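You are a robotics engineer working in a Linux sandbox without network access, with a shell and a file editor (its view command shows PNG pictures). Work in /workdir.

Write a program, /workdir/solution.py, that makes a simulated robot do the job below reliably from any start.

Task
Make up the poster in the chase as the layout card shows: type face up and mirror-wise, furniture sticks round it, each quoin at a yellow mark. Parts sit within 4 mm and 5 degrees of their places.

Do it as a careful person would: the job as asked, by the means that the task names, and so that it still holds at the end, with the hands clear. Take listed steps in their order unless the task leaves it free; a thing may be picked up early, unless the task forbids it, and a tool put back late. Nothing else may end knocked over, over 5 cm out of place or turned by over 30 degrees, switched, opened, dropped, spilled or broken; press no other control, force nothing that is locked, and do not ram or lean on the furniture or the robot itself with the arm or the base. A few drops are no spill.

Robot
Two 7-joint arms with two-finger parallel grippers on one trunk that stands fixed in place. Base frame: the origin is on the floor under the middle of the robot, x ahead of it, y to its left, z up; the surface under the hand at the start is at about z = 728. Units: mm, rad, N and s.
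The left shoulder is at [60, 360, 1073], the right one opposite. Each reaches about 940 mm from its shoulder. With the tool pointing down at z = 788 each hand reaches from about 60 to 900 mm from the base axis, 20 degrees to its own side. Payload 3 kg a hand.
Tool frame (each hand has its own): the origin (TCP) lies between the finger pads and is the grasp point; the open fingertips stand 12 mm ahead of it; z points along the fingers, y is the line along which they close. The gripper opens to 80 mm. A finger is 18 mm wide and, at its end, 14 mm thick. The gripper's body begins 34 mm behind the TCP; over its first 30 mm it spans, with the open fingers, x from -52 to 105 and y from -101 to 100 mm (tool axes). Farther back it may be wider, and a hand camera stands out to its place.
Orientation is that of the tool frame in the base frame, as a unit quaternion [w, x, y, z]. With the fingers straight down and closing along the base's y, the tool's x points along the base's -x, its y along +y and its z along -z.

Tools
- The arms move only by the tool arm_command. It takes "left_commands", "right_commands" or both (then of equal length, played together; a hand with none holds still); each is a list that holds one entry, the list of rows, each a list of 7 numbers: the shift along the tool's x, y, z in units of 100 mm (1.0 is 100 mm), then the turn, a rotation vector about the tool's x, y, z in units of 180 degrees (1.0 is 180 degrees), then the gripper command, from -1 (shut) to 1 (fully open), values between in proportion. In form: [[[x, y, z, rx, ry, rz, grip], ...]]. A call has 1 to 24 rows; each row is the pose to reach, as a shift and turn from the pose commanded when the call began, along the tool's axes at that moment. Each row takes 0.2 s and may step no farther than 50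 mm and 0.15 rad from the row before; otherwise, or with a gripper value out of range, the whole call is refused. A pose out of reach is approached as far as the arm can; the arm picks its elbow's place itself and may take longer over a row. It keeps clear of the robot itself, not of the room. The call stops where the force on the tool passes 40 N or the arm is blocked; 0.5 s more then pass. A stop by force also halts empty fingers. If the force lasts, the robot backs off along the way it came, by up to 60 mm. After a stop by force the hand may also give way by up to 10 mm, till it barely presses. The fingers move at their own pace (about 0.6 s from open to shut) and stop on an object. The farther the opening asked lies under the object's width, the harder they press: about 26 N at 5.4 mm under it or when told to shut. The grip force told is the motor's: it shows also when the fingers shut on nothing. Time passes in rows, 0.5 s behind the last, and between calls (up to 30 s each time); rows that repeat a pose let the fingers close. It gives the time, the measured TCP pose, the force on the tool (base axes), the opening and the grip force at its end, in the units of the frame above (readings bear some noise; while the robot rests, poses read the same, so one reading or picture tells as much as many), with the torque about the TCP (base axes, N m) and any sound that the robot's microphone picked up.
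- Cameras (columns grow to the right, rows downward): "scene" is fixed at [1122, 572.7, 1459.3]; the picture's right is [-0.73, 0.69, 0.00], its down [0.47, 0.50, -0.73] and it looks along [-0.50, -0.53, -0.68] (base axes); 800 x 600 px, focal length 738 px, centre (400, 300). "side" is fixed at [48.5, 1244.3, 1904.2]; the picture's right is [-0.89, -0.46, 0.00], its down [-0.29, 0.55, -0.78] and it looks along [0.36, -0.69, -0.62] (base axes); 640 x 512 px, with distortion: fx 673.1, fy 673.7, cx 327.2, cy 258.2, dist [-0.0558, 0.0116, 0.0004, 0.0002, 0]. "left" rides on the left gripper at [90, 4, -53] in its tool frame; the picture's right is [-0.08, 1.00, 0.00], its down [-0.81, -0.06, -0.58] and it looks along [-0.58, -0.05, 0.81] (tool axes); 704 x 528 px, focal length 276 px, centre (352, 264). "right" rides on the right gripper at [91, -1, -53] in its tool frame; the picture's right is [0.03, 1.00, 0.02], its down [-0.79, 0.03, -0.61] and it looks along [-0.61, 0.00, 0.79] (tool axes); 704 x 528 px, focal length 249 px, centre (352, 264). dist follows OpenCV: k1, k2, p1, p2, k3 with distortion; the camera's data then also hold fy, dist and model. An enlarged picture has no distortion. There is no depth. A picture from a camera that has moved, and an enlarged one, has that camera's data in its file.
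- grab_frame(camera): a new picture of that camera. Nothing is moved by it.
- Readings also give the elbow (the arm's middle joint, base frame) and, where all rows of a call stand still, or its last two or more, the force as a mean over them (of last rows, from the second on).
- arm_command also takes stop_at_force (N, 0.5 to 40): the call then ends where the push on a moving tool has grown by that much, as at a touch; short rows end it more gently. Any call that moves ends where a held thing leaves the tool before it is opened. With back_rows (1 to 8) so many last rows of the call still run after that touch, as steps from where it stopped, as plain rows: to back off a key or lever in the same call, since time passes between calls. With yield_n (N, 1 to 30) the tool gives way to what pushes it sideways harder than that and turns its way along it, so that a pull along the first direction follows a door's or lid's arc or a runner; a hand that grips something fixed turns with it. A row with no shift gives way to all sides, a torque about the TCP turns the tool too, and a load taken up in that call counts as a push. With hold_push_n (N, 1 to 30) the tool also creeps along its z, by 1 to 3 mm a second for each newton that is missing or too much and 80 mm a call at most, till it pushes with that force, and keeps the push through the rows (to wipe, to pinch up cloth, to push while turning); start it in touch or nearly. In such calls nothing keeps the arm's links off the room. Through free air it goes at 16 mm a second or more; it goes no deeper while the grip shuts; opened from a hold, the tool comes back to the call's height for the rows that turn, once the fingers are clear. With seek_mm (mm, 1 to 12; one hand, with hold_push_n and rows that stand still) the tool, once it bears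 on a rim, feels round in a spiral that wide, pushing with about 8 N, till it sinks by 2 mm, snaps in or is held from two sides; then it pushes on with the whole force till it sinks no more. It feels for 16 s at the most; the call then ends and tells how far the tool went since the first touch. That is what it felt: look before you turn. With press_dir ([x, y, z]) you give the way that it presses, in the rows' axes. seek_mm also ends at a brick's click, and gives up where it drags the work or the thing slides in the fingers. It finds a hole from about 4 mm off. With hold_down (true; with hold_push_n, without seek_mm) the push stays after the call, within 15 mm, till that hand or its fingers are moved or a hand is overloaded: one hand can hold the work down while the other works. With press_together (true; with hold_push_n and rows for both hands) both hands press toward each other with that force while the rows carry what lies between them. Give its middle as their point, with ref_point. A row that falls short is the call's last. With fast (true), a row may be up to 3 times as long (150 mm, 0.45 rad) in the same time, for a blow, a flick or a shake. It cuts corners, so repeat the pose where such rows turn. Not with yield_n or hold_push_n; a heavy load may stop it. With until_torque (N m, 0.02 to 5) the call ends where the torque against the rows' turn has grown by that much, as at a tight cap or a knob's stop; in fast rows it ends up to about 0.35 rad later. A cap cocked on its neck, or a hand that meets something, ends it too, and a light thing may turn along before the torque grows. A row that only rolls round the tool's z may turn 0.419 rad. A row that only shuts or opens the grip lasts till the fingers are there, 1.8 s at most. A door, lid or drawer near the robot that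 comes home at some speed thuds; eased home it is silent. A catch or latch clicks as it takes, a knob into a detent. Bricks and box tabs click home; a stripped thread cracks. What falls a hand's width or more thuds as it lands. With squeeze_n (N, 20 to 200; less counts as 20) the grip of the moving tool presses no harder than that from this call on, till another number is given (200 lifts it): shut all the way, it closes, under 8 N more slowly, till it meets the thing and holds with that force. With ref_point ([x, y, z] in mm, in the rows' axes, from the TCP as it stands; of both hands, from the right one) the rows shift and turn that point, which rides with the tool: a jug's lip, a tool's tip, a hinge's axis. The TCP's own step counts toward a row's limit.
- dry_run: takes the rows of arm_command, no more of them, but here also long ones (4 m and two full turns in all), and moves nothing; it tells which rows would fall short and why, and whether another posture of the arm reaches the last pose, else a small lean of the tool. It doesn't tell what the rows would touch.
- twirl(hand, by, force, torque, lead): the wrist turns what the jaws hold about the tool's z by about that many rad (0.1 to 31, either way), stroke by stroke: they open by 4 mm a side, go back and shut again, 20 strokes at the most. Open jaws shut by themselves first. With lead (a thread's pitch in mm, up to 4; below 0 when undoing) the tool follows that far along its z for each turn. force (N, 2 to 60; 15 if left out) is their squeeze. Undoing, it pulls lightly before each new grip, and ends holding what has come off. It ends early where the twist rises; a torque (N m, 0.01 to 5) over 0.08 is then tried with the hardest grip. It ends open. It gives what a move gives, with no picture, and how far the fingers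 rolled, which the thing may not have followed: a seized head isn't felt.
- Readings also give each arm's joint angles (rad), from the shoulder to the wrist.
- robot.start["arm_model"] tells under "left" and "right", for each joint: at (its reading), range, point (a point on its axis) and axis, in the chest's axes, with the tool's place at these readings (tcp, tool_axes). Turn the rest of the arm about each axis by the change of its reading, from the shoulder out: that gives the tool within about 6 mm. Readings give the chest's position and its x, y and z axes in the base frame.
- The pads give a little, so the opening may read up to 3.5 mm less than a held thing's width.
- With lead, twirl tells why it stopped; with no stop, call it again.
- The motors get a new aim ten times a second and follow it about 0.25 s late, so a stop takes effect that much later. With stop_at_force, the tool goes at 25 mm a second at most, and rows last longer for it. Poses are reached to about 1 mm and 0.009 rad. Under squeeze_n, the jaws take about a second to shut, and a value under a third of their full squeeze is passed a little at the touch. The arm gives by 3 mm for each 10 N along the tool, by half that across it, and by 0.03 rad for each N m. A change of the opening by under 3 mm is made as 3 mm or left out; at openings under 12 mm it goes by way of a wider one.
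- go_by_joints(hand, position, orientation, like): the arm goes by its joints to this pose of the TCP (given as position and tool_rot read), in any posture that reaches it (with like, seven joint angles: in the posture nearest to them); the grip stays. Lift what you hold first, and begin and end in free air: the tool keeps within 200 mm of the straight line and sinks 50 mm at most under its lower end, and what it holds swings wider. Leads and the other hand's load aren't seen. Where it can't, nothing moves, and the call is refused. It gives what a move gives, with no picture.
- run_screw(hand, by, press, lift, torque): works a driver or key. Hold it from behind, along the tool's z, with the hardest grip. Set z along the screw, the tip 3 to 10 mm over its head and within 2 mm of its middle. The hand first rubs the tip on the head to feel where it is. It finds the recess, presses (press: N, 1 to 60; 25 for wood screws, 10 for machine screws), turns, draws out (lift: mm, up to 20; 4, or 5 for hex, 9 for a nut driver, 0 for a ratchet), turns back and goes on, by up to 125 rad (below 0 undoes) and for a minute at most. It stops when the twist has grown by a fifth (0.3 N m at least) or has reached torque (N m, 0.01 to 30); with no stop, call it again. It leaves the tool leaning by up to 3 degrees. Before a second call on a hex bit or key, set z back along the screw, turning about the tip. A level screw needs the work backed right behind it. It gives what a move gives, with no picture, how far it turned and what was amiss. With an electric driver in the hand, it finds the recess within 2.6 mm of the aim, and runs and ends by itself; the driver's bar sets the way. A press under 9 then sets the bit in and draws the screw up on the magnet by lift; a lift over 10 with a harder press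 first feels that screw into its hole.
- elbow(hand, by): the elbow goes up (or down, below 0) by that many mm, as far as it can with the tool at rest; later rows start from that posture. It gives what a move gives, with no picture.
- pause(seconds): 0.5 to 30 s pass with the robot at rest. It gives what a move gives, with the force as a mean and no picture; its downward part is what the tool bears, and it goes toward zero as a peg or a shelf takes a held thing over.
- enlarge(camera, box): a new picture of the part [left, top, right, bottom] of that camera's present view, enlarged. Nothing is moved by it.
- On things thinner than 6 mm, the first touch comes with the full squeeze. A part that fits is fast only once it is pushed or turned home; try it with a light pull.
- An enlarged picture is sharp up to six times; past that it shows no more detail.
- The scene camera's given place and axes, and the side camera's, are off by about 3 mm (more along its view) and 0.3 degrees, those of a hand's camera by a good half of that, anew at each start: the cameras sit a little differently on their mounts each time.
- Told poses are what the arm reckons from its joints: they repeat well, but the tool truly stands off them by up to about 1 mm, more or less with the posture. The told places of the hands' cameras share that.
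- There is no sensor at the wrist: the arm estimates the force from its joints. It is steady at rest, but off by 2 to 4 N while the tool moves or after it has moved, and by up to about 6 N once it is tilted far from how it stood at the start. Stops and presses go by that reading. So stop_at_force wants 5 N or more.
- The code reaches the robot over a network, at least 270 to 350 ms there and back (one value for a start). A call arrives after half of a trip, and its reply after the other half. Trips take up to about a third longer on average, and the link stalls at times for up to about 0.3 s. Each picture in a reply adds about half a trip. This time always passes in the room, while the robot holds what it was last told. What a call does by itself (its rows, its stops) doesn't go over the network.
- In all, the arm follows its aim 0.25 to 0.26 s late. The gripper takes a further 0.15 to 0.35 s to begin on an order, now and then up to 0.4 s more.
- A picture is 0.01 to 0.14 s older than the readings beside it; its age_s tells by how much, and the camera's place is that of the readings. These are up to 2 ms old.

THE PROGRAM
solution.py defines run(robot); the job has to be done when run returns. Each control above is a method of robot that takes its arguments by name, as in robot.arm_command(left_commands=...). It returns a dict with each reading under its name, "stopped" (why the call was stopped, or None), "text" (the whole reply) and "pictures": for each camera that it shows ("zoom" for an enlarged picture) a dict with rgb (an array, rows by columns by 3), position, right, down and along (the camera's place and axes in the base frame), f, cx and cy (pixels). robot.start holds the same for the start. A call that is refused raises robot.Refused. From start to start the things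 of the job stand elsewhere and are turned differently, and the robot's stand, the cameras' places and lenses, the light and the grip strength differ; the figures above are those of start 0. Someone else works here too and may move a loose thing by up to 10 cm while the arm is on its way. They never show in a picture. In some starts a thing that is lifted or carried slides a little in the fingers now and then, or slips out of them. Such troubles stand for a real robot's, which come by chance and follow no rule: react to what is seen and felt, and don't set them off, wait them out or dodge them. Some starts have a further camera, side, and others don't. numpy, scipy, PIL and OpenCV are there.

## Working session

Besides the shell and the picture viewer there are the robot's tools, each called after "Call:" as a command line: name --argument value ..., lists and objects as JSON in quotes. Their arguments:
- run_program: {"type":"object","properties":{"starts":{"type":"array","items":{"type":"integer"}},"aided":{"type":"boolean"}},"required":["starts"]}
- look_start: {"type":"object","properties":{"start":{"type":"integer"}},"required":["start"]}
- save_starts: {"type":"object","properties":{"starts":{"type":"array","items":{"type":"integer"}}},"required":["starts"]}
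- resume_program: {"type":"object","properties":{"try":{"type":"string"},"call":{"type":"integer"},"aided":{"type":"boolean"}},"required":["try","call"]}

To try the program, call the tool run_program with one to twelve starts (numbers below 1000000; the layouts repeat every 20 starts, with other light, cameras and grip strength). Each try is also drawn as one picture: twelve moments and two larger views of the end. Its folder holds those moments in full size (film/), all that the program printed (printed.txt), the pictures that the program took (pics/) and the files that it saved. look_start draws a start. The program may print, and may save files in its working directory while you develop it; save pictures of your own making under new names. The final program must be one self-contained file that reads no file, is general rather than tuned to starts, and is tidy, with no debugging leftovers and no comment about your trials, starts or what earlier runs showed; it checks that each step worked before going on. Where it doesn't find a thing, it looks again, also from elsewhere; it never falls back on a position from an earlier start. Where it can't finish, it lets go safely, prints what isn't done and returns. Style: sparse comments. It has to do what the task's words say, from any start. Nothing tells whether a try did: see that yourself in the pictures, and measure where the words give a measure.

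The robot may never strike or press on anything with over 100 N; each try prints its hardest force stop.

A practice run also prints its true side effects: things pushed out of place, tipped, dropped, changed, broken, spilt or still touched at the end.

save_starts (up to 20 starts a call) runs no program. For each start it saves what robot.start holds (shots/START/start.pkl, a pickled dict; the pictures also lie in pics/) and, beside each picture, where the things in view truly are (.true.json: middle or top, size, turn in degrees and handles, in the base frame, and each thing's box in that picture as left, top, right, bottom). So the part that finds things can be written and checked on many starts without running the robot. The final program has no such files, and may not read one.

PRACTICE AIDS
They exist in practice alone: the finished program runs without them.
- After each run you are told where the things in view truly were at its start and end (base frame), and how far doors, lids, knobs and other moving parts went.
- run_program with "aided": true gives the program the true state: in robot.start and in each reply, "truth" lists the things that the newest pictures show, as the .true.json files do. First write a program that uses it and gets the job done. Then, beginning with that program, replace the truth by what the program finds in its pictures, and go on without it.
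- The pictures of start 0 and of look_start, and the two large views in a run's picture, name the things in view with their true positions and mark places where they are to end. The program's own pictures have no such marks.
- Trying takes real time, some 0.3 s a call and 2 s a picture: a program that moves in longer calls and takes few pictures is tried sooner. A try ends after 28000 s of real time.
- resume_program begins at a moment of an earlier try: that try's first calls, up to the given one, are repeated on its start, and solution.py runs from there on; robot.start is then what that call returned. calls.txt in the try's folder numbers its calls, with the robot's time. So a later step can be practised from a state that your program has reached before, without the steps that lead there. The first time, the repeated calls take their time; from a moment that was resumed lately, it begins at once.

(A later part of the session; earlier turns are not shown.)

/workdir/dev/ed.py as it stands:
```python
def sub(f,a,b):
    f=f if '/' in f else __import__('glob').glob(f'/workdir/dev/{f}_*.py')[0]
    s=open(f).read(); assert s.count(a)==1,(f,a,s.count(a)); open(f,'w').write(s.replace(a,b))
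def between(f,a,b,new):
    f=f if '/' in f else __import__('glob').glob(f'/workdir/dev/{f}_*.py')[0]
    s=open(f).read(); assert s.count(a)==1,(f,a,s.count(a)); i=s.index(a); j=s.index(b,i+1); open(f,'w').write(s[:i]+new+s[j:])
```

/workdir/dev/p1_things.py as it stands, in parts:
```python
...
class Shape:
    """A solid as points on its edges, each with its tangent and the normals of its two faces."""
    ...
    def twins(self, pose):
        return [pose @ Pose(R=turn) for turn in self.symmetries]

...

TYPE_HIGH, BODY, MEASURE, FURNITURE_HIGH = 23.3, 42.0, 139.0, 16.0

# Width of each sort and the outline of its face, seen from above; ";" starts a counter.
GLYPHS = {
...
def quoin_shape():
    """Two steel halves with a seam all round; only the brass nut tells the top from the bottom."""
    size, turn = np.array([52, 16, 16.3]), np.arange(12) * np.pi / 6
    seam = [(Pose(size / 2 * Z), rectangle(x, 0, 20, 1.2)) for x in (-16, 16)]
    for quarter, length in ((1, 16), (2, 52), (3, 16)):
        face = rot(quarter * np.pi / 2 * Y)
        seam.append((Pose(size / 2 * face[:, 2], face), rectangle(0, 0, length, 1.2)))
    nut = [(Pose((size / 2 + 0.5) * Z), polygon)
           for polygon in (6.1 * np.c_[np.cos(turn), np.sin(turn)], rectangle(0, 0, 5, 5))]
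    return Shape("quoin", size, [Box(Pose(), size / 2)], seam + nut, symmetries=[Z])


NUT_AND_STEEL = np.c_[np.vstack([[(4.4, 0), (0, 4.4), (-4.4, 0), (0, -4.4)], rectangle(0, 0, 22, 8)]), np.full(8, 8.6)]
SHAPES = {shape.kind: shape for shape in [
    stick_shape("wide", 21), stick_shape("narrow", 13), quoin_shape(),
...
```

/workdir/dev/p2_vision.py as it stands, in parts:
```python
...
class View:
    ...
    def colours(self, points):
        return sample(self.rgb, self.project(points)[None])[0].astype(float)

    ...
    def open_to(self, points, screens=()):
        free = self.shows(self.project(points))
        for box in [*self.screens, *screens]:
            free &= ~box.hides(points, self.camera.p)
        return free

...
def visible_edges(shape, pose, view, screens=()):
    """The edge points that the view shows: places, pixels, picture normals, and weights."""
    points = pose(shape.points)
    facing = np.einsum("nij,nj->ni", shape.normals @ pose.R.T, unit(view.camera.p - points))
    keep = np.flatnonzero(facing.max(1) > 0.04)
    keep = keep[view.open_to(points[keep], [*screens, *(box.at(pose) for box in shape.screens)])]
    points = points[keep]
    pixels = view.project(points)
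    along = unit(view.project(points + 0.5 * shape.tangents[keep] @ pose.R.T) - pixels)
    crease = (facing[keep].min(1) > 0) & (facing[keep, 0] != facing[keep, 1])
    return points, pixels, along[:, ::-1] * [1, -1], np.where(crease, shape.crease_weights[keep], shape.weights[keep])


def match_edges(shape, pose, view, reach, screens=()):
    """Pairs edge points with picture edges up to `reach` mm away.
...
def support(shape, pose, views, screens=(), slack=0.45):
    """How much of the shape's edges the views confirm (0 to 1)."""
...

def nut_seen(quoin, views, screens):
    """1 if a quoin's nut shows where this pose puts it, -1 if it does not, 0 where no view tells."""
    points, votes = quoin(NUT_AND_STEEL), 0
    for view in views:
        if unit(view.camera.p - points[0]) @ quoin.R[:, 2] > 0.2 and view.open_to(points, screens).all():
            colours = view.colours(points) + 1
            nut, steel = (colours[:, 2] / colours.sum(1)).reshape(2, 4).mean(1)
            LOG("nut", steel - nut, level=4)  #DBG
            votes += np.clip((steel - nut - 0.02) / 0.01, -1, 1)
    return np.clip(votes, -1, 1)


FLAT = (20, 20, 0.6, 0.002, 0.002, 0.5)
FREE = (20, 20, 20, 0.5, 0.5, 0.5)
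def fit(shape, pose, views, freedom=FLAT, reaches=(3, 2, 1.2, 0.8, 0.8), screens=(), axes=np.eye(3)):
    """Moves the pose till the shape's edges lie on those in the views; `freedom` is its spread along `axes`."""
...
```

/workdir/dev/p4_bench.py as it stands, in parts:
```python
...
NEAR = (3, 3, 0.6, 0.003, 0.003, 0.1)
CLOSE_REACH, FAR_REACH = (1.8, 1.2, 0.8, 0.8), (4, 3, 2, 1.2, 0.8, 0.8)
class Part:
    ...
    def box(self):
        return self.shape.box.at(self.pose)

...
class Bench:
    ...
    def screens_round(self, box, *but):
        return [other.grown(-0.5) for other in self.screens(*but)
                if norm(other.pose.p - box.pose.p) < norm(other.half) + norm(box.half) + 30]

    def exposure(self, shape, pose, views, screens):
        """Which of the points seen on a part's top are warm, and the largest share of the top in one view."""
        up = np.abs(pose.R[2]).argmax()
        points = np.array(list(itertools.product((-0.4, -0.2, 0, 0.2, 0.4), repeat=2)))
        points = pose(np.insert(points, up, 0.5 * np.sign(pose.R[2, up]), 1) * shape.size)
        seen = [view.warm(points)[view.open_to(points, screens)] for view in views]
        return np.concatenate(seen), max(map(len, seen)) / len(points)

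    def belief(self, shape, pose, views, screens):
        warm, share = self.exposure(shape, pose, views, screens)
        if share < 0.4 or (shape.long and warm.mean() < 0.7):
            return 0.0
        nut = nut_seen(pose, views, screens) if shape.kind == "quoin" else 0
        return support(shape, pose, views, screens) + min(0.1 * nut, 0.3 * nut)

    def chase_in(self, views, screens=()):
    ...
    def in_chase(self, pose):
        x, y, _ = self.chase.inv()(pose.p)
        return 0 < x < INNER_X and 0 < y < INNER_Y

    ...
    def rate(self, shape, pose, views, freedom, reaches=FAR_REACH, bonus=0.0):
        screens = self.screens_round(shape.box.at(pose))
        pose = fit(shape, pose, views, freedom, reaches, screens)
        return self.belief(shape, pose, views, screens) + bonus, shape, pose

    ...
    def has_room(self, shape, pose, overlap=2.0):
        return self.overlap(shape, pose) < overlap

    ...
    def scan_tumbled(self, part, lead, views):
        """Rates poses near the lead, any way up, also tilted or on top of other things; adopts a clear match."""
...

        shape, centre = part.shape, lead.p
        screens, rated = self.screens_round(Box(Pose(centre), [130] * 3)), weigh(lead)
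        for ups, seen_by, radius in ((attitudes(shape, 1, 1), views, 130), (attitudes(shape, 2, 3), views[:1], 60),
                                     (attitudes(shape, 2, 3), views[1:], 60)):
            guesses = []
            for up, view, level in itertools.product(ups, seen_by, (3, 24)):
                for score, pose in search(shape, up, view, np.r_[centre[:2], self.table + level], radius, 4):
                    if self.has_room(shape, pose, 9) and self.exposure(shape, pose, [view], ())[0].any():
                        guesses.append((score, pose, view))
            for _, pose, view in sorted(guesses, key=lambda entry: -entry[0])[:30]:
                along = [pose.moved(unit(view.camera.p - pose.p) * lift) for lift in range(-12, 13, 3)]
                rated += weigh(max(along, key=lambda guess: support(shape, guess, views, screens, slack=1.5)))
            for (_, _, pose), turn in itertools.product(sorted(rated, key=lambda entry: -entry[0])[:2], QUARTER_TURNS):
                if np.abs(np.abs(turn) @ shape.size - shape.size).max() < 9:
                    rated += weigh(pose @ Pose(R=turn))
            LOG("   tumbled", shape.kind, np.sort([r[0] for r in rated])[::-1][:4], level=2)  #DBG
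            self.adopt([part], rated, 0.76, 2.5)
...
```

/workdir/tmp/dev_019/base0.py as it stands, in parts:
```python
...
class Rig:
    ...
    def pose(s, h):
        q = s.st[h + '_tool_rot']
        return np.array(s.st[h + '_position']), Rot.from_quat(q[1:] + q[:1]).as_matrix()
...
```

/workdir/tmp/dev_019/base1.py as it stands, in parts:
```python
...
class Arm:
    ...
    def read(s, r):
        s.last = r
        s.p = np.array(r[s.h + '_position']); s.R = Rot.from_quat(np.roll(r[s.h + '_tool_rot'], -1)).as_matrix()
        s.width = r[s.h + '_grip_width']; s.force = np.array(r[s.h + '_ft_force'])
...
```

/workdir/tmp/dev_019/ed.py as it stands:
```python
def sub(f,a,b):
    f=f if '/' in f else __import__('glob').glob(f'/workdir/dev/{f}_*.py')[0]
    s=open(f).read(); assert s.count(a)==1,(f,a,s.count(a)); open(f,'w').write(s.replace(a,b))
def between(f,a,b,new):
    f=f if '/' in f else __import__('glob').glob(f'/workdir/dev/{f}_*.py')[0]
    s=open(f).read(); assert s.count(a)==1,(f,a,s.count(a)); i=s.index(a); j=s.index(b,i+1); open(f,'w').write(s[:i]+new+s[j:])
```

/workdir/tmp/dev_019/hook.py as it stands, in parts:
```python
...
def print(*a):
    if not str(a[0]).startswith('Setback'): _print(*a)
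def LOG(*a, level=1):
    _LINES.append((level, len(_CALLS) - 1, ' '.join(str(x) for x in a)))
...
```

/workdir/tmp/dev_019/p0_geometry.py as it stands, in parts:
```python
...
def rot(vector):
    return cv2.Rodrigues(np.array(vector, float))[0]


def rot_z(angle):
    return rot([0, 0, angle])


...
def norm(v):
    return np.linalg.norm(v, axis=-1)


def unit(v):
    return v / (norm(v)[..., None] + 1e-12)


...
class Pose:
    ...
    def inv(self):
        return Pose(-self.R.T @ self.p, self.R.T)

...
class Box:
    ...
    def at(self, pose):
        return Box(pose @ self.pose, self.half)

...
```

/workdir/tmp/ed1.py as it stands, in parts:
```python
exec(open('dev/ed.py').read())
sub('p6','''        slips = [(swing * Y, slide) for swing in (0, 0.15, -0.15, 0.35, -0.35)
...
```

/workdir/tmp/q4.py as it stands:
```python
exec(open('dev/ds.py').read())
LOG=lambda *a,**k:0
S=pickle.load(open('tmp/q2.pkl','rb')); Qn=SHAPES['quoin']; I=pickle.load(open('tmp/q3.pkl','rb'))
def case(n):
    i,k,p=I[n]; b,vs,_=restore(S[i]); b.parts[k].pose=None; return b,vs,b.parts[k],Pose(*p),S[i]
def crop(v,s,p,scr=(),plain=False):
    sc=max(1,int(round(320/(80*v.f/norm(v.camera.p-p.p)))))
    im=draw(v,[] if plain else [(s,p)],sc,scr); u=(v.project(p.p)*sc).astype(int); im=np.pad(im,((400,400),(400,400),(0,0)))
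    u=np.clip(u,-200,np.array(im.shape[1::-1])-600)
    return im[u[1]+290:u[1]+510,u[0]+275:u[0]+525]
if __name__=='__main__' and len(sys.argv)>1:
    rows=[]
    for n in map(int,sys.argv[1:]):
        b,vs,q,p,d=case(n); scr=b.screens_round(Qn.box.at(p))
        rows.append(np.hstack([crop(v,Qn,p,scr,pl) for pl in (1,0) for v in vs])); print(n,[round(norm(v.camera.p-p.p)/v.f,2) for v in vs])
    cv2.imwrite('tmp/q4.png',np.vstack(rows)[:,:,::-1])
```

View /workdir/tmp/q4.png

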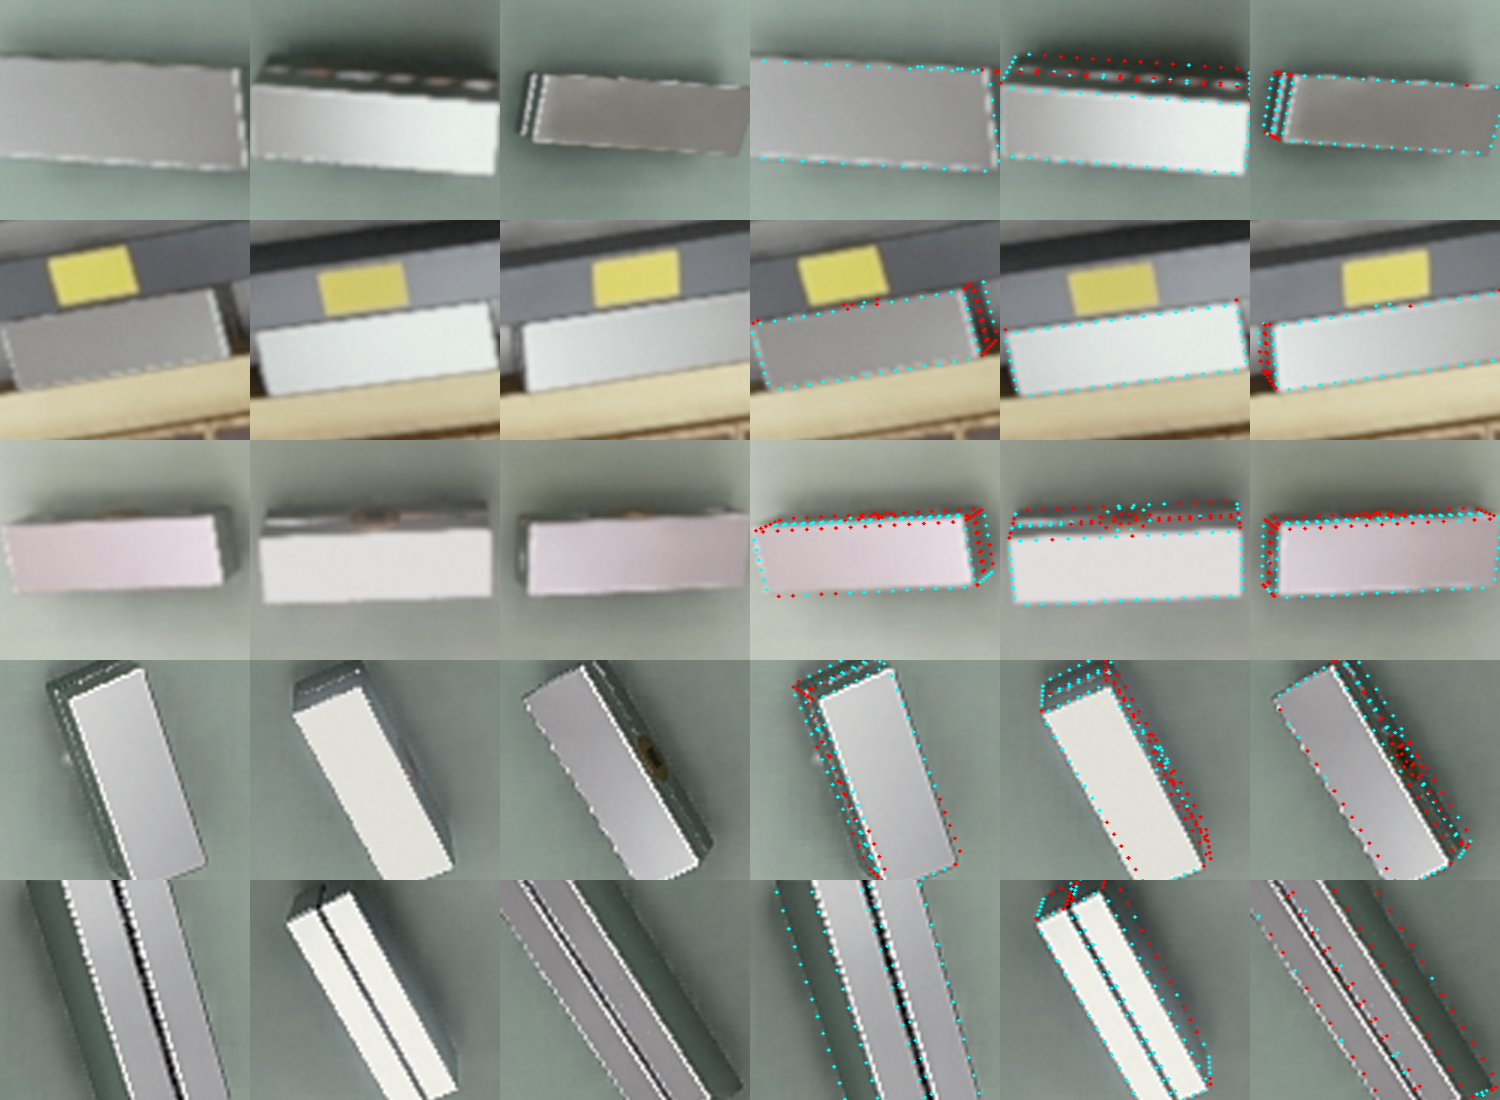

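```bash
cd /workdir && mkdir -p tmp/bak33 && cp dev/p*.py tmp/bak33/ && cat > tmp/q5.py <<'E'
# hunts: true positives and phantoms
__name__='x'; exec(open('tmp/q4.py').read())
from multiprocessing import Pool
cv2.setNumThreads(1)
def att(p,t): 
    return 'ok' if any(np.trace(p.R@o.R.T)>2.8 for o in Qn.twins(t)) else 'flip' if abs(p.R[2,2]-t.R[2,2])<.3 else 'WRONG'
def one(n):
    b,vs,q,p,d=case(n)
    if d['what']!='round': return
    for o in b.parts:
        if o.pose and o.pose.p[2]>b.table+40: o.pose=None
    lead=Pose([*d['centre'][:2],b.table+40])
    r=b.scan_tumbled(q,lead,vs); top=max(r,key=lambda e:e[0],default=(0,0,Pose()))
    near=max([e[0] for e in r if norm(e[2].p-p.p)<4],default=0)
    s='%d %s %s true %.2f top %.2f err %.1f %s %s'%(n,'chase' if b.in_chase(p) else 'table',p.R[2].round().astype(int),near,top[0],norm(top[2].p-p.p),att(top[2],p),'' if q.pose else 'NOT ADOPTED')
    q.pose=top[2] if norm(top[2].p-p.p)<4 else p
    o=Part('quoin'); r=b.scan_tumbled(o,b.chase@Pose([120,40,30]),vs); ph=max(r,key=lambda e:e[0],default=(0,0,Pose()))
    return s+' | phantom %.2f %s %s'%(ph[0],b.chase.inv()(ph[2].p).round(),ph[2].R[2].round(1))
sel=[int(a) for a in sys.argv[2:]] or range(len(I)); k=int(sys.argv[1])
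sel=[n for n in sel if S[I[n][0]]['what']=='round']
for n in sel[k::2]: print(one(n),flush=True)
E
cat > tmp/both.sh <<'E'
f=$1; shift
export OMP_NUM_THREADS=1 OPENBLAS_NUM_THREADS=1
python3 $f 0 "$@" > /tmp/o0.txt 2>&1 & python3 $f 1 "$@" > /tmp/o1.txt 2>&1; wait; cat /tmp/o0.txt /tmp/o1.txt | sort -n
E
python3 - <<'E'
exec(open('dev/ed.py').read())
sub('p2','''    crease = (facing[keep].min(1) > 0) & (facing[keep, 0] != facing[keep, 1])
    return points, pixels, along[:, ::-1] * [1, -1], np.where(crease, shape.crease_weights[keep], shape.weights[keep])
''','''    crease = (facing.min(1) > 0) & (facing[:, 0] != facing[:, 1])
    weights = np.where(crease, shape.crease_weights, shape.weights)
    # Seen at a slant, polished steel only mirrors what lies round it.
    if shape.kind == "quoin":
        weights = np.minimum(facing.max(1) / 0.7, 1) ** 3
    return points, pixels, along[:, ::-1] * [1, -1], weights[keep]
''')
E
cat > tmp/q6.py <<'E'
__name__='x'; exec(open('tmp/q4.py').read())
def parts(p,vs,scr,slack=.45):
    f=np.zeros(3);e=np.zeros(3)
    for v in vs:
        pts,_,off,clear,pitch,share=match_edges(Qn,p,v,2.2*slack,scr)
        g=np.rint(p.inv()(pts)[:,0]/51.6).astype(int)+1
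        f+=np.bincount(g,share*clear*np.clip(2-np.abs(off)/np.hypot(slack,.6*pitch),0,1),3); e+=np.bincount(g,share,3)
    return f/(e+1e-9),e
def seam(p,vs,scr):
    up=np.abs(p.R[2]).argmax(); out=[]
    for v in vs:
        g=np.array([[p.p+p.R[:,0]*x+np.cross(Z,p.R[:,0])*y+8*Z for x in (-20,-15,-10,10,15,20)] for y in (-4,-1.4,-.7,0,.7,1.4,4)])
        c=v.colours(g.reshape(-1,3)).sum(1).reshape(7,6).mean(1); out.append(c[1:6].min()/min(c[0],c[6]))
    return np.array(out)
for n in range(len(I)):
    b,vs,q,p,d=case(n); scr=b.screens_round(Qn.box.at(p))
    if d['what']=='close' and n%3: continue
    p2=fit(Qn,p,vs,NEAR,FAR_REACH,scr)
    print(n,d['what'],p.R[2].round().astype(int),(p2.p-p.p).round(1),'%.2f'%support(Qn,p2,vs,scr),parts(p2,vs,scr)[0],seam(p2,vs,scr),'warm %.2f'%b.exposure(Qn,p2,vs,scr)[0].mean())
E
python3 tmp/q6.py
```

```text
0 close [0 1 0] [-0.1  0.  -0.2] 0.85 [0.93 0.87 0.9 ] [1.] warm 0.32
1 round [0 1 0] [-0.1  0.  -0.2] 0.83 [0.8  0.85 0.91] [1.   1.01 1.  ] warm 0.00
3 round [0 1 0] [-0.2  0.1  0.1] 0.83 [0.92 0.84 0.86] [1.01 1.   1.01] warm 0.01
5 round [ 0  0 -1] [-0.1 -0.   0.2] 0.85 [0.72 0.9  0.79] [0.73 0.63 0.9 ] warm 0.00
6 close [0 1 0] [-0.   0.4 -0.2] 0.78 [0.61 0.85 0.74] [1.01] warm 0.00
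7 round [0 1 0] [-0.1 -0.9 -0.2] 0.85 [0.81 0.91 0.78] [0.99 1.02 1.02] warm 0.00
9 round [0 1 0] [-0.3  0.1  0.1] 0.89 [0.85 0.93 0.97] [1.01 1.01 1.01] warm 0.00
10 round [0 1 0] [-0.1  0.1 -0. ] 0.87 [0.88 0.9  0.89] [1.01 1.01 1.01] warm 0.00
12 round [ 0 -1  0] [0.3 0.3 0.2] 0.87 [0.88 0.91 0.77] [1.02 1.   1.  ] warm 0.01
14 round [0 1 0] [-1.  -0.   0.4] 0.87 [0.87 0.9  0.9 ] [1. 1. 1.] warm 0.00
15 close [ 0  0 -1] [-0.  -0.1 -0.2] 0.91 [0.9  0.99 0.72] [0.46] warm 0.80
16 round [ 0  0 -1] [-0.   0.   0.2] 0.87 [0.84 0.93 0.63] [0.57 0.85 0.86] warm 0.00
18 round [0 1 0] [ 0.3  0.5 -0. ] 0.85 [0.81 0.94 0.69] [1.   1.01 1.01] warm 0.00
20 round [0 1 0] [-0.3 -0.1 -0.1] 0.73 [0.93 0.66 0.88] [1.01 1.13 1.  ] warm 0.00
21 round [0 1 0] [-0.1 -0.1 -0.1] 0.83 [0.97 0.82 0.89] [1.01 1.   1.  ] warm 0.00
23 round [ 0 -1  0] [-0.4  0.1  0.1] 0.85 [0.9  0.88 0.84] [1. 1. 1.] warm 0.48
24 close [ 0 -1  0] [ 0.  -0.  -0.1] 0.90 [0.99 0.99 0.99] [1.] warm 1.00
25 round [ 0 -1  0] [-0.   0.   0.2] 0.89 [0.92 0.94 0.82] [1.02 1.   1.01] warm 0.00
27 round [ 0  0 -1] [-0.1 -0.2  0.2] 0.81 [0.71 0.85 0.76] [0.75 0.89 0.96] warm 0.36
29 round [ 0  0 -1] [ 0.  -0.   0.1] 0.87 [0.74 0.92 0.81] [0.64 0.68 0.64] warm 0.33
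30 close [ 0 -1  0] [ 0.  -0.  -0.2] 0.90 [0.99 0.99 0.99] [1.] warm 1.00
31 round [ 0 -1  0] [-0.1 -0.1  0.2] 0.84 [0.83 0.87 0.83] [1.01 1.   1.  ] warm 0.39
33 round [0 1 0] [ 0.2  0.  -0.1] 0.88 [0.9  0.93 0.79] [1.02 1.01 1.01] warm 0.00
35 round [ 0 -1  0] [-0.1  0.3 -0.1] 0.82 [0.79 0.85 0.89] [1.   1.   1.01] warm 0.48
36 round [ 0 -1  0] [-0.1 -0.1  0. ] 0.83 [0.91 0.83 0.89] [1.02 1.   1.01] warm 0.57
38 round [0 1 0] [-0.1 -0.2  0.1] 0.87 [0.92 0.88 0.96] [1.   1.01 1.02] warm 0.00
39 round [0 1 0] [ 0.   0.  -0.2] 0.85 [0.8  0.88 0.96] [1.02 1.01 1.03] warm 0.00
41 round [ 0 -1  0] [ 0.4 -0.6  0.3] 0.89 [0.89 0.91 0.98] [1.01 1.   1.01] warm 0.00
42 close [ 0 -1  0] [ 0.5  0.3 -0.3] 0.91 [0.99 1.   1.  ] [1.01] warm 0.00
43 round [ 0 -1  0] [-0.5 -0.3  0.4] 0.88 [0.9  0.91 0.87] [1.   1.01 1.01] warm 0.01
45 round [ 0  0 -1] [ 0.1 -0.3  1. ] 0.86 [0.7  0.91 0.78] [0.18 0.31 0.68] warm 0.03
47 round [ 0  0 -1] [ 0.  -0.   0.3] 0.93 [0.8  0.98 0.84] [0.39 0.43 0.42] warm 0.03
48 close [0 1 0] [-0.   0.3 -0. ] 0.70 [0.66 0.72 0.88] [1.01] warm 0.00
49 round [0 1 0] [ 0.1  0.2 -0.1] 0.89 [0.86 0.94 0.9 ] [0.99 1.   1.02] warm 0.00
51 round [0 1 0] [ 0.4  0.4 -0.1] 0.94 [0.95 0.98 0.94] [1.02 1.   1.01] warm 0.04
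53 round [0 1 0] [0.3 0.2 0. ] 0.89 [0.82 0.94 0.96] [1.   1.   1.01] warm 0.12
54 close [ 0 -1  0] [-0.  -0.6 -0.3] 0.90 [0.99 0.99 1.  ] [1.02] warm 0.00
55 round [ 0 -1  0] [-0.  -0.2 -0. ] 0.92 [0.86 0.96 0.97] [1.02 1.02 1.01] warm 0.24
57 round [ 0  0 -1] [-0.1 -0.1  0.3] 0.87 [0.86 0.92 0.63] [0.38 0.45 0.37] warm 0.24
59 round [0 1 0] [-0.2 -0.  -0. ] 0.91 [0.81 0.97 0.96] [1.   1.01 1.02] warm 0.23
60 close [ 0 -1  0] [0.  0.1 0.1] 0.87 [0.86 0.94 0.8 ] [1.03] warm 0.36
61 round [ 0 -1  0] [0.1 0.1 0.1] 0.85 [0.7  0.94 0.94] [1.   1.   1.01] warm 0.45
63 round [0 1 0] [-0.3 -0.2  0.1] 0.87 [0.93 0.89 0.92] [1.02 1.   1.  ] warm 0.33
64 round [0 1 0] [ 0.1 -0.   0. ] 0.94 [0.93 0.98 0.95] [1.   1.01 1.02] warm 0.00
66 round [ 0 -1  0] [ 0.3 -0.5 -0.3] 0.84 [0.71 0.91 0.95] [1.   1.03 1.04] warm 0.00
67 round [ 0 -1  0] [ 0.2 -0.2 -0.3] 0.87 [0.82 0.92 0.92] [1.   1.02 1.04] warm 0.00
69 round [0 1 0] [0.  0.  0.1] 0.84 [0.9  0.87 0.82] [1.02 1.01 1.04] warm 0.21
71 round [ 0 -1  0] [-0.1  0.6 -0.3] 0.91 [0.93 0.94 0.92] [1.01 1.   1.  ] warm 0.04
72 close [ 0  0 -1] [-0.1 -0.1  0.2] 0.84 [0.99 0.88 0.85] [0.38] warm 0.00
73 round [ 0  0 -1] [ 0.  -0.   0.2] 0.88 [0.74 0.94 0.73] [0.41 0.38 0.68] warm 0.09
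75 round [ 0  0 -1] [ 0.  -0.1  0.2] 0.84 [0.75 0.89 0.78] [0.43 0.41 0.48] warm 0.03
77 round [0 1 0] [-0.2 -0.3  0.4] 0.84 [0.73 0.88 0.89] [1.   1.   1.01] warm 0.25
78 close [0 1 0] [ 0.5 -0.2 -0.2] 0.91 [1. 1. 1.] [1.01] warm 0.00
79 round [0 1 0] [-0.5  0.3 -0. ] 0.88 [0.8  0.92 0.95] [1.   1.01 1.  ] warm 0.01
81 round [0 1 0] [ 0.   0.  -0.1] 0.88 [0.97 0.92 0.85] [1.01 1.01 0.99] warm 0.17
82 round [0 1 0] [-0.4  0.1  0.1] 0.87 [0.85 0.91 0.92] [1.   1.01 1.01] warm 0.00
84 round [0 1 0] [-0.4 -0.1  0.2] 0.88 [0.8  0.96 0.85] [1.01 1.   1.01] warm 0.00
85 round [0 1 0] [ 0.1  0.1 -0.2] 0.89 [0.9  0.93 0.87] [1.03 1.03 1.02] warm 0.01
```

```bash
cd /workdir && python3 - <<'E'
exec(open('dev/ed.py').read())
between('p2','def nut_seen(','FLAT = (','''def quoin_signs(quoin, views, screens):
    """What speaks for or against a quoin's pose besides its edges: the brass nut, seamless sides, two clear ends."""
    def colours(pose, points, normal):
        return [view.colours(pose(points)) + 1 for view in views
                if unit(view.camera.p - pose(points[0])) @ pose.R @ normal > 0.2 and view.open_to(pose(points), screens).all()]

    blues = [(seen[:, 2] / seen.sum(1)).reshape(2, -1).mean(1) for seen in colours(quoin, NUT_AND_STEEL, Z)]
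    brass = np.clip(sum(np.clip((steel - nut - 0.02) / 0.01, -1, 1) for nut, steel in blues), -1, 1)
    if brass > 0 and quoin.R[2, 2] > 0.7:
        return 0.1 * brass
    twins = SHAPES["quoin"].twins(quoin)
    stripes = [seen.reshape(7, -1).mean(1) for twin in twins for seen in colours(twin, QUOIN_SIDE, 0.3 * Y)]
    seam = max((1 - light[1:-1].min() / light[[0, -1]].min() for light in stripes), default=0)
    end = min(support(QUOIN_END, twin, views, screens) for twin in twins)
    LOG("signs", brass, seam, end, level=4)  #DBG
    return min(0.1 * brass, 0.3 * brass) - np.clip(2 * seam, 0, 0.3) - 0.7 * max(0.5 - end, 0)


''')
sub('p1','''SHAPES = {shape.kind''','''QUOIN_SIDE = np.array([(x, 8, z) for z in (-4, -1.4, -0.7, 0, 0.7, 1.4, 4) for x in range(-20, 21, 5)])
QUOIN_END = Shape("quoin", QUOIN_SIZE, [Box(Pose(QUOIN_SIZE / 2 * X), QUOIN_SIZE / 2 * (Y + Z))],
                  screens=[Box(Pose(), QUOIN_SIZE / 2)])
SHAPES = {shape.kind''')
sub('p1','''    size, turn = np.array([52, 16, 16.3]), np.arange(12) * np.pi / 6''','''    size, turn = QUOIN_SIZE, np.arange(12) * np.pi / 6''')
sub('p1','''TYPE_HIGH, BODY, MEASURE, FURNITURE_HIGH = 23.3, 42.0, 139.0, 16.0
''','''TYPE_HIGH, BODY, MEASURE, FURNITURE_HIGH = 23.3, 42.0, 139.0, 16.0
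QUOIN_SIZE = np.array([52, 16, 16.3])
''')
sub('p4','''        nut = nut_seen(pose, views, screens) if shape.kind == "quoin" else 0
        return support(shape, pose, views, screens) + min(0.1 * nut, 0.3 * nut)
''','''        signs = quoin_signs(pose, views, screens) if shape.kind == "quoin" else 0
        return support(shape, pose, views, screens) + signs
''')
sub('p4','''                    if self.has_room(shape, pose, 9) and self.exposure(shape, pose, [view], ())[0].any():
''','''                    right_colour = shape.kind == "quoin" or self.exposure(shape, pose, [view], ())[0].any()
                    if right_colour and self.has_room(shape, pose, 9):
''')
E
time bash tmp/both.sh tmp/q5.py
```

```text
Still running in the background as job /tmp/bash_jobs.1000/e0fd2293527a (pid 12378).
```

```bash
cat /tmp/bash_jobs.1000/e0fd2293527a/stdout /tmp/bash_jobs.1000/e0fd2293527a/stderr | tr -s ' '
```

```text
1 table [0 1 0] true 0.82 top 0.82 err 0.2 ok | phantom 0.46 [183. 26. 8.] [-0. 1. 0.]
3 table [0 1 0] true 0.85 top 0.85 err 0.2 ok | phantom 0.64 [183. 26. 8.] [0. 1. 0.]
5 table [ 0 0 -1] true 0.77 top 0.77 err 0.1 ok | phantom 0.31 [124. -40. 62.] [-0. 0.8 0.6]
7 table [0 1 0] true 0.94 top 0.94 err 0.9 ok | phantom 0.27 [46. 9. 31.] [-0.1 0.8 0.6]
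9 chase [0 1 0] true 0.89 top 0.89 err 0.4 ok | phantom 0.29 [183. 26. 8.] [-0. -1. -0.]
10 chase [0 1 0] true 0.88 top 0.88 err 0.1 ok | phantom 0.24 [183. 25. 8.] [-0. -1. -0.]
12 table [ 0 -1 0] true 0.95 top 0.95 err 0.5 ok | phantom 0.33 [-6. 76. 26.] [0. 0. 1.]
14 table [0 1 0] true 0.97 top 0.97 err 1.1 ok | phantom 0.42 [49. 8. 9.] [0. 1. 0.]
16 table [ 0 0 -1] true 0.79 top 0.79 err 0.1 ok | phantom 0.25 [47. 9. 9.] [0.1 1. 0.1]
18 table [0 1 0] true 0.87 top 0.87 err 0.9 ok | phantom 0.31 [48. 9. 10.] [0. 1. 0.1]
20 chase [0 1 0] true 0.75 top 0.75 err 0.3 flip NOT ADOPTED | phantom 0.53 [183. 26. 8.] [-0. 1. 0.]
21 chase [0 1 0] true 0.83 top 0.83 err 0.2 ok | phantom 0.29 [132. 8. 8.] [ 0. -1. 0.]
23 table [ 0 -1 0] true 0.86 top 0.86 err 0.3 ok | phantom 0.31 [135. 8. 9.] [ 0. -1. 0.]
25 table [ 0 -1 0] true 0.99 top 0.99 err 0.4 ok | phantom 0.46 [184. 26. 8.] [-0. -1. 0.]
27 table [ 0 0 -1] true 0.76 top 0.76 err 0.2 ok NOT ADOPTED | phantom 0.20 [194. 1. 29.] [0. 1. 0.2]
29 table [ 0 0 -1] true 0.81 top 0.81 err 0.1 ok | phantom 0.48 [49. 8. 9.] [-0. -1. 0.]
31 table [ 0 -1 0] true 0.93 top 0.93 err 0.4 ok | phantom 0.23 [51. 1. 42.] [-0.5 0.7 0.6]
33 table [0 1 0] true 0.88 top 0.88 err 0.2 ok | phantom 0.31 [43. 5. 39.] [ 0.5 -0.6 0.6]
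35 chase [ 0 -1 0] true 0.80 top 0.80 err 0.6 ok | phantom 0.32 [183. 40. 8.] [-0. 1. -0.]
36 chase [ 0 -1 0] true 0.82 top 0.82 err 0.1 ok | phantom 0.39 [183. 26. 8.] [-0. 1. 0.]
38 chase [0 1 0] true 0.88 top 0.88 err 0.3 ok | phantom 0.22 [184. 109. 7.] [-0. 0. -1.]
39 chase [0 1 0] true 0.84 top 0.84 err 0.1 ok | phantom 0.36 [170. 107. 28.] [0. 0.1 1. ]
41 table [ 0 -1 0] true 0.99 top 0.99 err 0.7 ok | phantom 0.61 [183. 25. 8.] [-0. -1. -0.]
43 table [ 0 -1 0] true 0.98 top 0.98 err 0.8 ok | phantom 0.20 [70. 1. 41.] [-0. -0.7 0.7]
45 table [ 0 0 -1] true 0.79 top 0.79 err 0.4 ok | phantom 0.46 [183. 25. 9.] [ 0. -1. 0.]
47 table [ 0 0 -1] true 0.85 top 0.85 err 0.1 ok | phantom 0.43 [182. 25. 8.] [ 0. -1. 0.]
49 table [0 1 0] true 0.99 top 0.99 err 0.2 ok | phantom 0.42 [182. 25. 8.] [ 0. -1. 0.]
51 table [0 1 0] true 0.93 top 0.93 err 0.6 ok | phantom 0.46 [182. 24. 8.] [-0. 1. 0.]
53 table [0 1 0] true 0.99 top 0.99 err 0.6 ok | phantom 0.27 [ 3. 72. 44.] [1. 0.2 0.1]
55 table [ 0 -1 0] true 1.02 top 1.02 err 0.3 ok | phantom 0.30 [141. 99. 60.] [-0.7 0.5 0.5]
57 table [ 0 0 -1] true 0.80 top 0.80 err 0.2 ok | phantom 0.42 [47. 10. 8.] [-0.1 -1. 0.1]
59 table [0 1 0] true 0.91 top 0.91 err 0.2 ok | phantom 0.32 [ 8. 97. 44.] [-1. -0.1 0.1]
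61 table [ 0 -1 0] true 0.95 top 0.95 err 0.2 ok | phantom 0.61 [62. 91. 60.] [ 0.9 -0.4 0.3]
63 chase [0 1 0] true 0.90 top 0.90 err 0.2 ok | phantom 0.56 [184. 26. 7.] [-0. -1. 0.]
64 chase [0 1 0] true 0.94 top 0.94 err 0.1 flip | phantom 0.27 [183. 107. 24.] [-0. -1. 0.2]
66 chase [ 0 -1 0] true 0.79 top 0.79 err 0.9 flip | phantom 0.48 [63. 18. 46.] [-1. -0.2 -0.1]
67 chase [ 0 -1 0] true 0.87 top 0.87 err 0.5 flip | phantom 0.31 [72. 7. 86.] [-1. 0.1 -0. ]
69 table [0 1 0] true 0.94 top 0.94 err 0.1 ok | phantom 0.26 [-3. 22. 42.] [ 1. -0.1 0. ]
71 table [ 0 -1 0] true 1.02 top 1.02 err 0.9 ok | phantom 0.30 [130. -4. 51.] [-0.7 0.6 -0.4]
73 table [ 0 0 -1] true 0.81 top 0.81 err 0.1 ok | phantom 0.30 [48. 8. 8.] [-0. -1. -0.]
75 table [ 0 0 -1] true 0.79 top 0.79 err 0.1 ok | phantom 0.23 [150. -1. 40.] [-0. -0.7 0.8]
77 table [0 1 0] true 0.94 top 0.94 err 0.5 ok | phantom 0.39 [48. 9. 8.] [-0. -1. 0.1]
79 table [0 1 0] true 0.98 top 0.98 err 0.5 ok | phantom 0.50 [132. 6. 27.] [ 0. -0.3 1. ]
81 chase [0 1 0] true 0.88 top 0.88 err 0.2 flip | phantom 0.48 [55. 9. 8.] [0. 1. 0.]
82 chase [0 1 0] true 0.87 top 0.87 err 0.4 ok | phantom 0.46 [183. 116. 8.] [-0. 1. 0.]
84 chase [0 1 0] true 0.90 top 0.90 err 0.3 flip | phantom 0.49 [55. 9. 10.] [-0.1 -1. 0.1]
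85 chase [0 1 0] true 0.89 top 0.89 err 0.3 flip | phantom 0.72 [57. 8. 11.] [ 0. -1. 0.2]

real	12m15.266s
user	23m14.593s
sys	0m0.649s
```

```bash
cd /workdir && cat > tmp/q7.py <<'E'
__name__='x'; exec(open('tmp/q4.py').read())
G=np.array([(x,8,z) for z in range(-6,7) for x in range(-20,21,5)])
def spread(p,vs,scr):
    o=[]
    for t in Qn.twins(p):
        for v in vs:
            if unit(v.camera.p-t.p)@t.R[:,1]>.6 and v.open_to(t(G),scr).all():
                l=v.colours(t(G)).reshape(13,-1).mean(1); o.append(np.ptp(l)/l.max())
    return o
T=[];B=[];P=[]
for n in range(len(I)):
    b,vs,q,p,d=case(n); scr=b.screens_round(Qn.box.at(p))
    p=fit(Qn,p,vs,NEAR,FAR_REACH,scr)
    if abs(p.R[2,2])>.7: B.append(max(spread(p@Pose(R=rot(np.pi/2*X)),vs,scr),default=-1))
    else: T.append((max(spread(p,vs,scr),default=-1),min(support(QUOIN_END,t,vs,scr) for t in Qn.twins(p)),len(vs)))
    q.pose=p
    if d['what']=='round':
      for x,y in ((183,26),(48,9),(55,9),(132,8),(183,116)):
        g=b.chase@Pose([x,y,8],rot_z(np.pi/2*(x>180))@rot(np.pi/2*X))
        if b.has_room(Qn,g):
            bel,_,g=b.rate(Qn,g,vs,FLAT); scr=b.screens_round(Qn.box.at(g))
            if bel>.45: P.append((bel,max(spread(g,vs,scr),default=-1),min(support(QUOIN_END,t,vs,scr) for t in Qn.twins(g))))
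T=np.array(T);print(np.sort(T[:,0]));print('ends 1',np.sort(T[T[:,2]==1,1]),'\nends 3',np.sort(T[T[:,2]==3,1]));print('bottom',np.sort(B));print(np.array(sorted(P)).T)
E
python3 tmp/q7.py
```

```text
[-1.    0.    0.    0.    0.    0.    0.01  0.02  0.02  0.02  0.02  0.02  0.02  0.03  0.03  0.03  0.03  0.03  0.03  0.03  0.03  0.03  0.04  0.04  0.04  0.04  0.04  0.04  0.04  0.05  0.05  0.06  0.06
  0.06  0.06  0.06  0.07  0.07  0.07  0.07  0.08  0.08  0.08  0.08  0.08  0.08  0.08  0.1   0.11  0.11  0.11  0.12  0.12  0.12  0.12  0.12  0.13  0.13  0.14  0.15  0.15  0.16  0.17  0.17  0.19  0.2
  0.2   0.43]
ends 1 [0.43 0.5  0.52 0.54 0.61 0.65 0.69 0.7  0.7  0.71 0.71 0.71 0.71 0.71 0.72 0.73 0.74 0.74 0.74 0.74 0.74 0.74 0.74 0.75 0.75 0.75 0.75 0.75 0.75 0.75] 
ends 3 [0.68 0.71 0.73 0.74 0.74 0.75 0.75 0.76 0.77 0.77 0.78 0.78 0.78 0.78 0.79 0.79 0.79 0.8  0.8  0.8  0.8  0.81 0.82 0.82 0.82 0.82 0.83 0.83 0.83 0.83 0.84 0.84 0.84 0.85 0.85 0.85 0.86 0.87]
bottom [0.27 0.45 0.48 0.54 0.58 0.58 0.61 0.61 0.62 0.65 0.66 0.68 0.68 0.68 0.69 0.78 0.79 0.86]
[[ 0.45  0.46  0.47  0.47  0.48  0.48  0.48  0.5   0.52  0.53  0.59  0.6   0.64  0.8 ]
 [-1.    0.75  0.8  -1.    0.61  0.76  0.75  0.72  0.31 -1.    0.7   0.85  0.67 -1.  ]
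 [ 0.07  0.03  0.23  0.01  0.07  0.16  0.26  0.07  0.06  0.15  0.56  0.18  0.2   0.49]]
```

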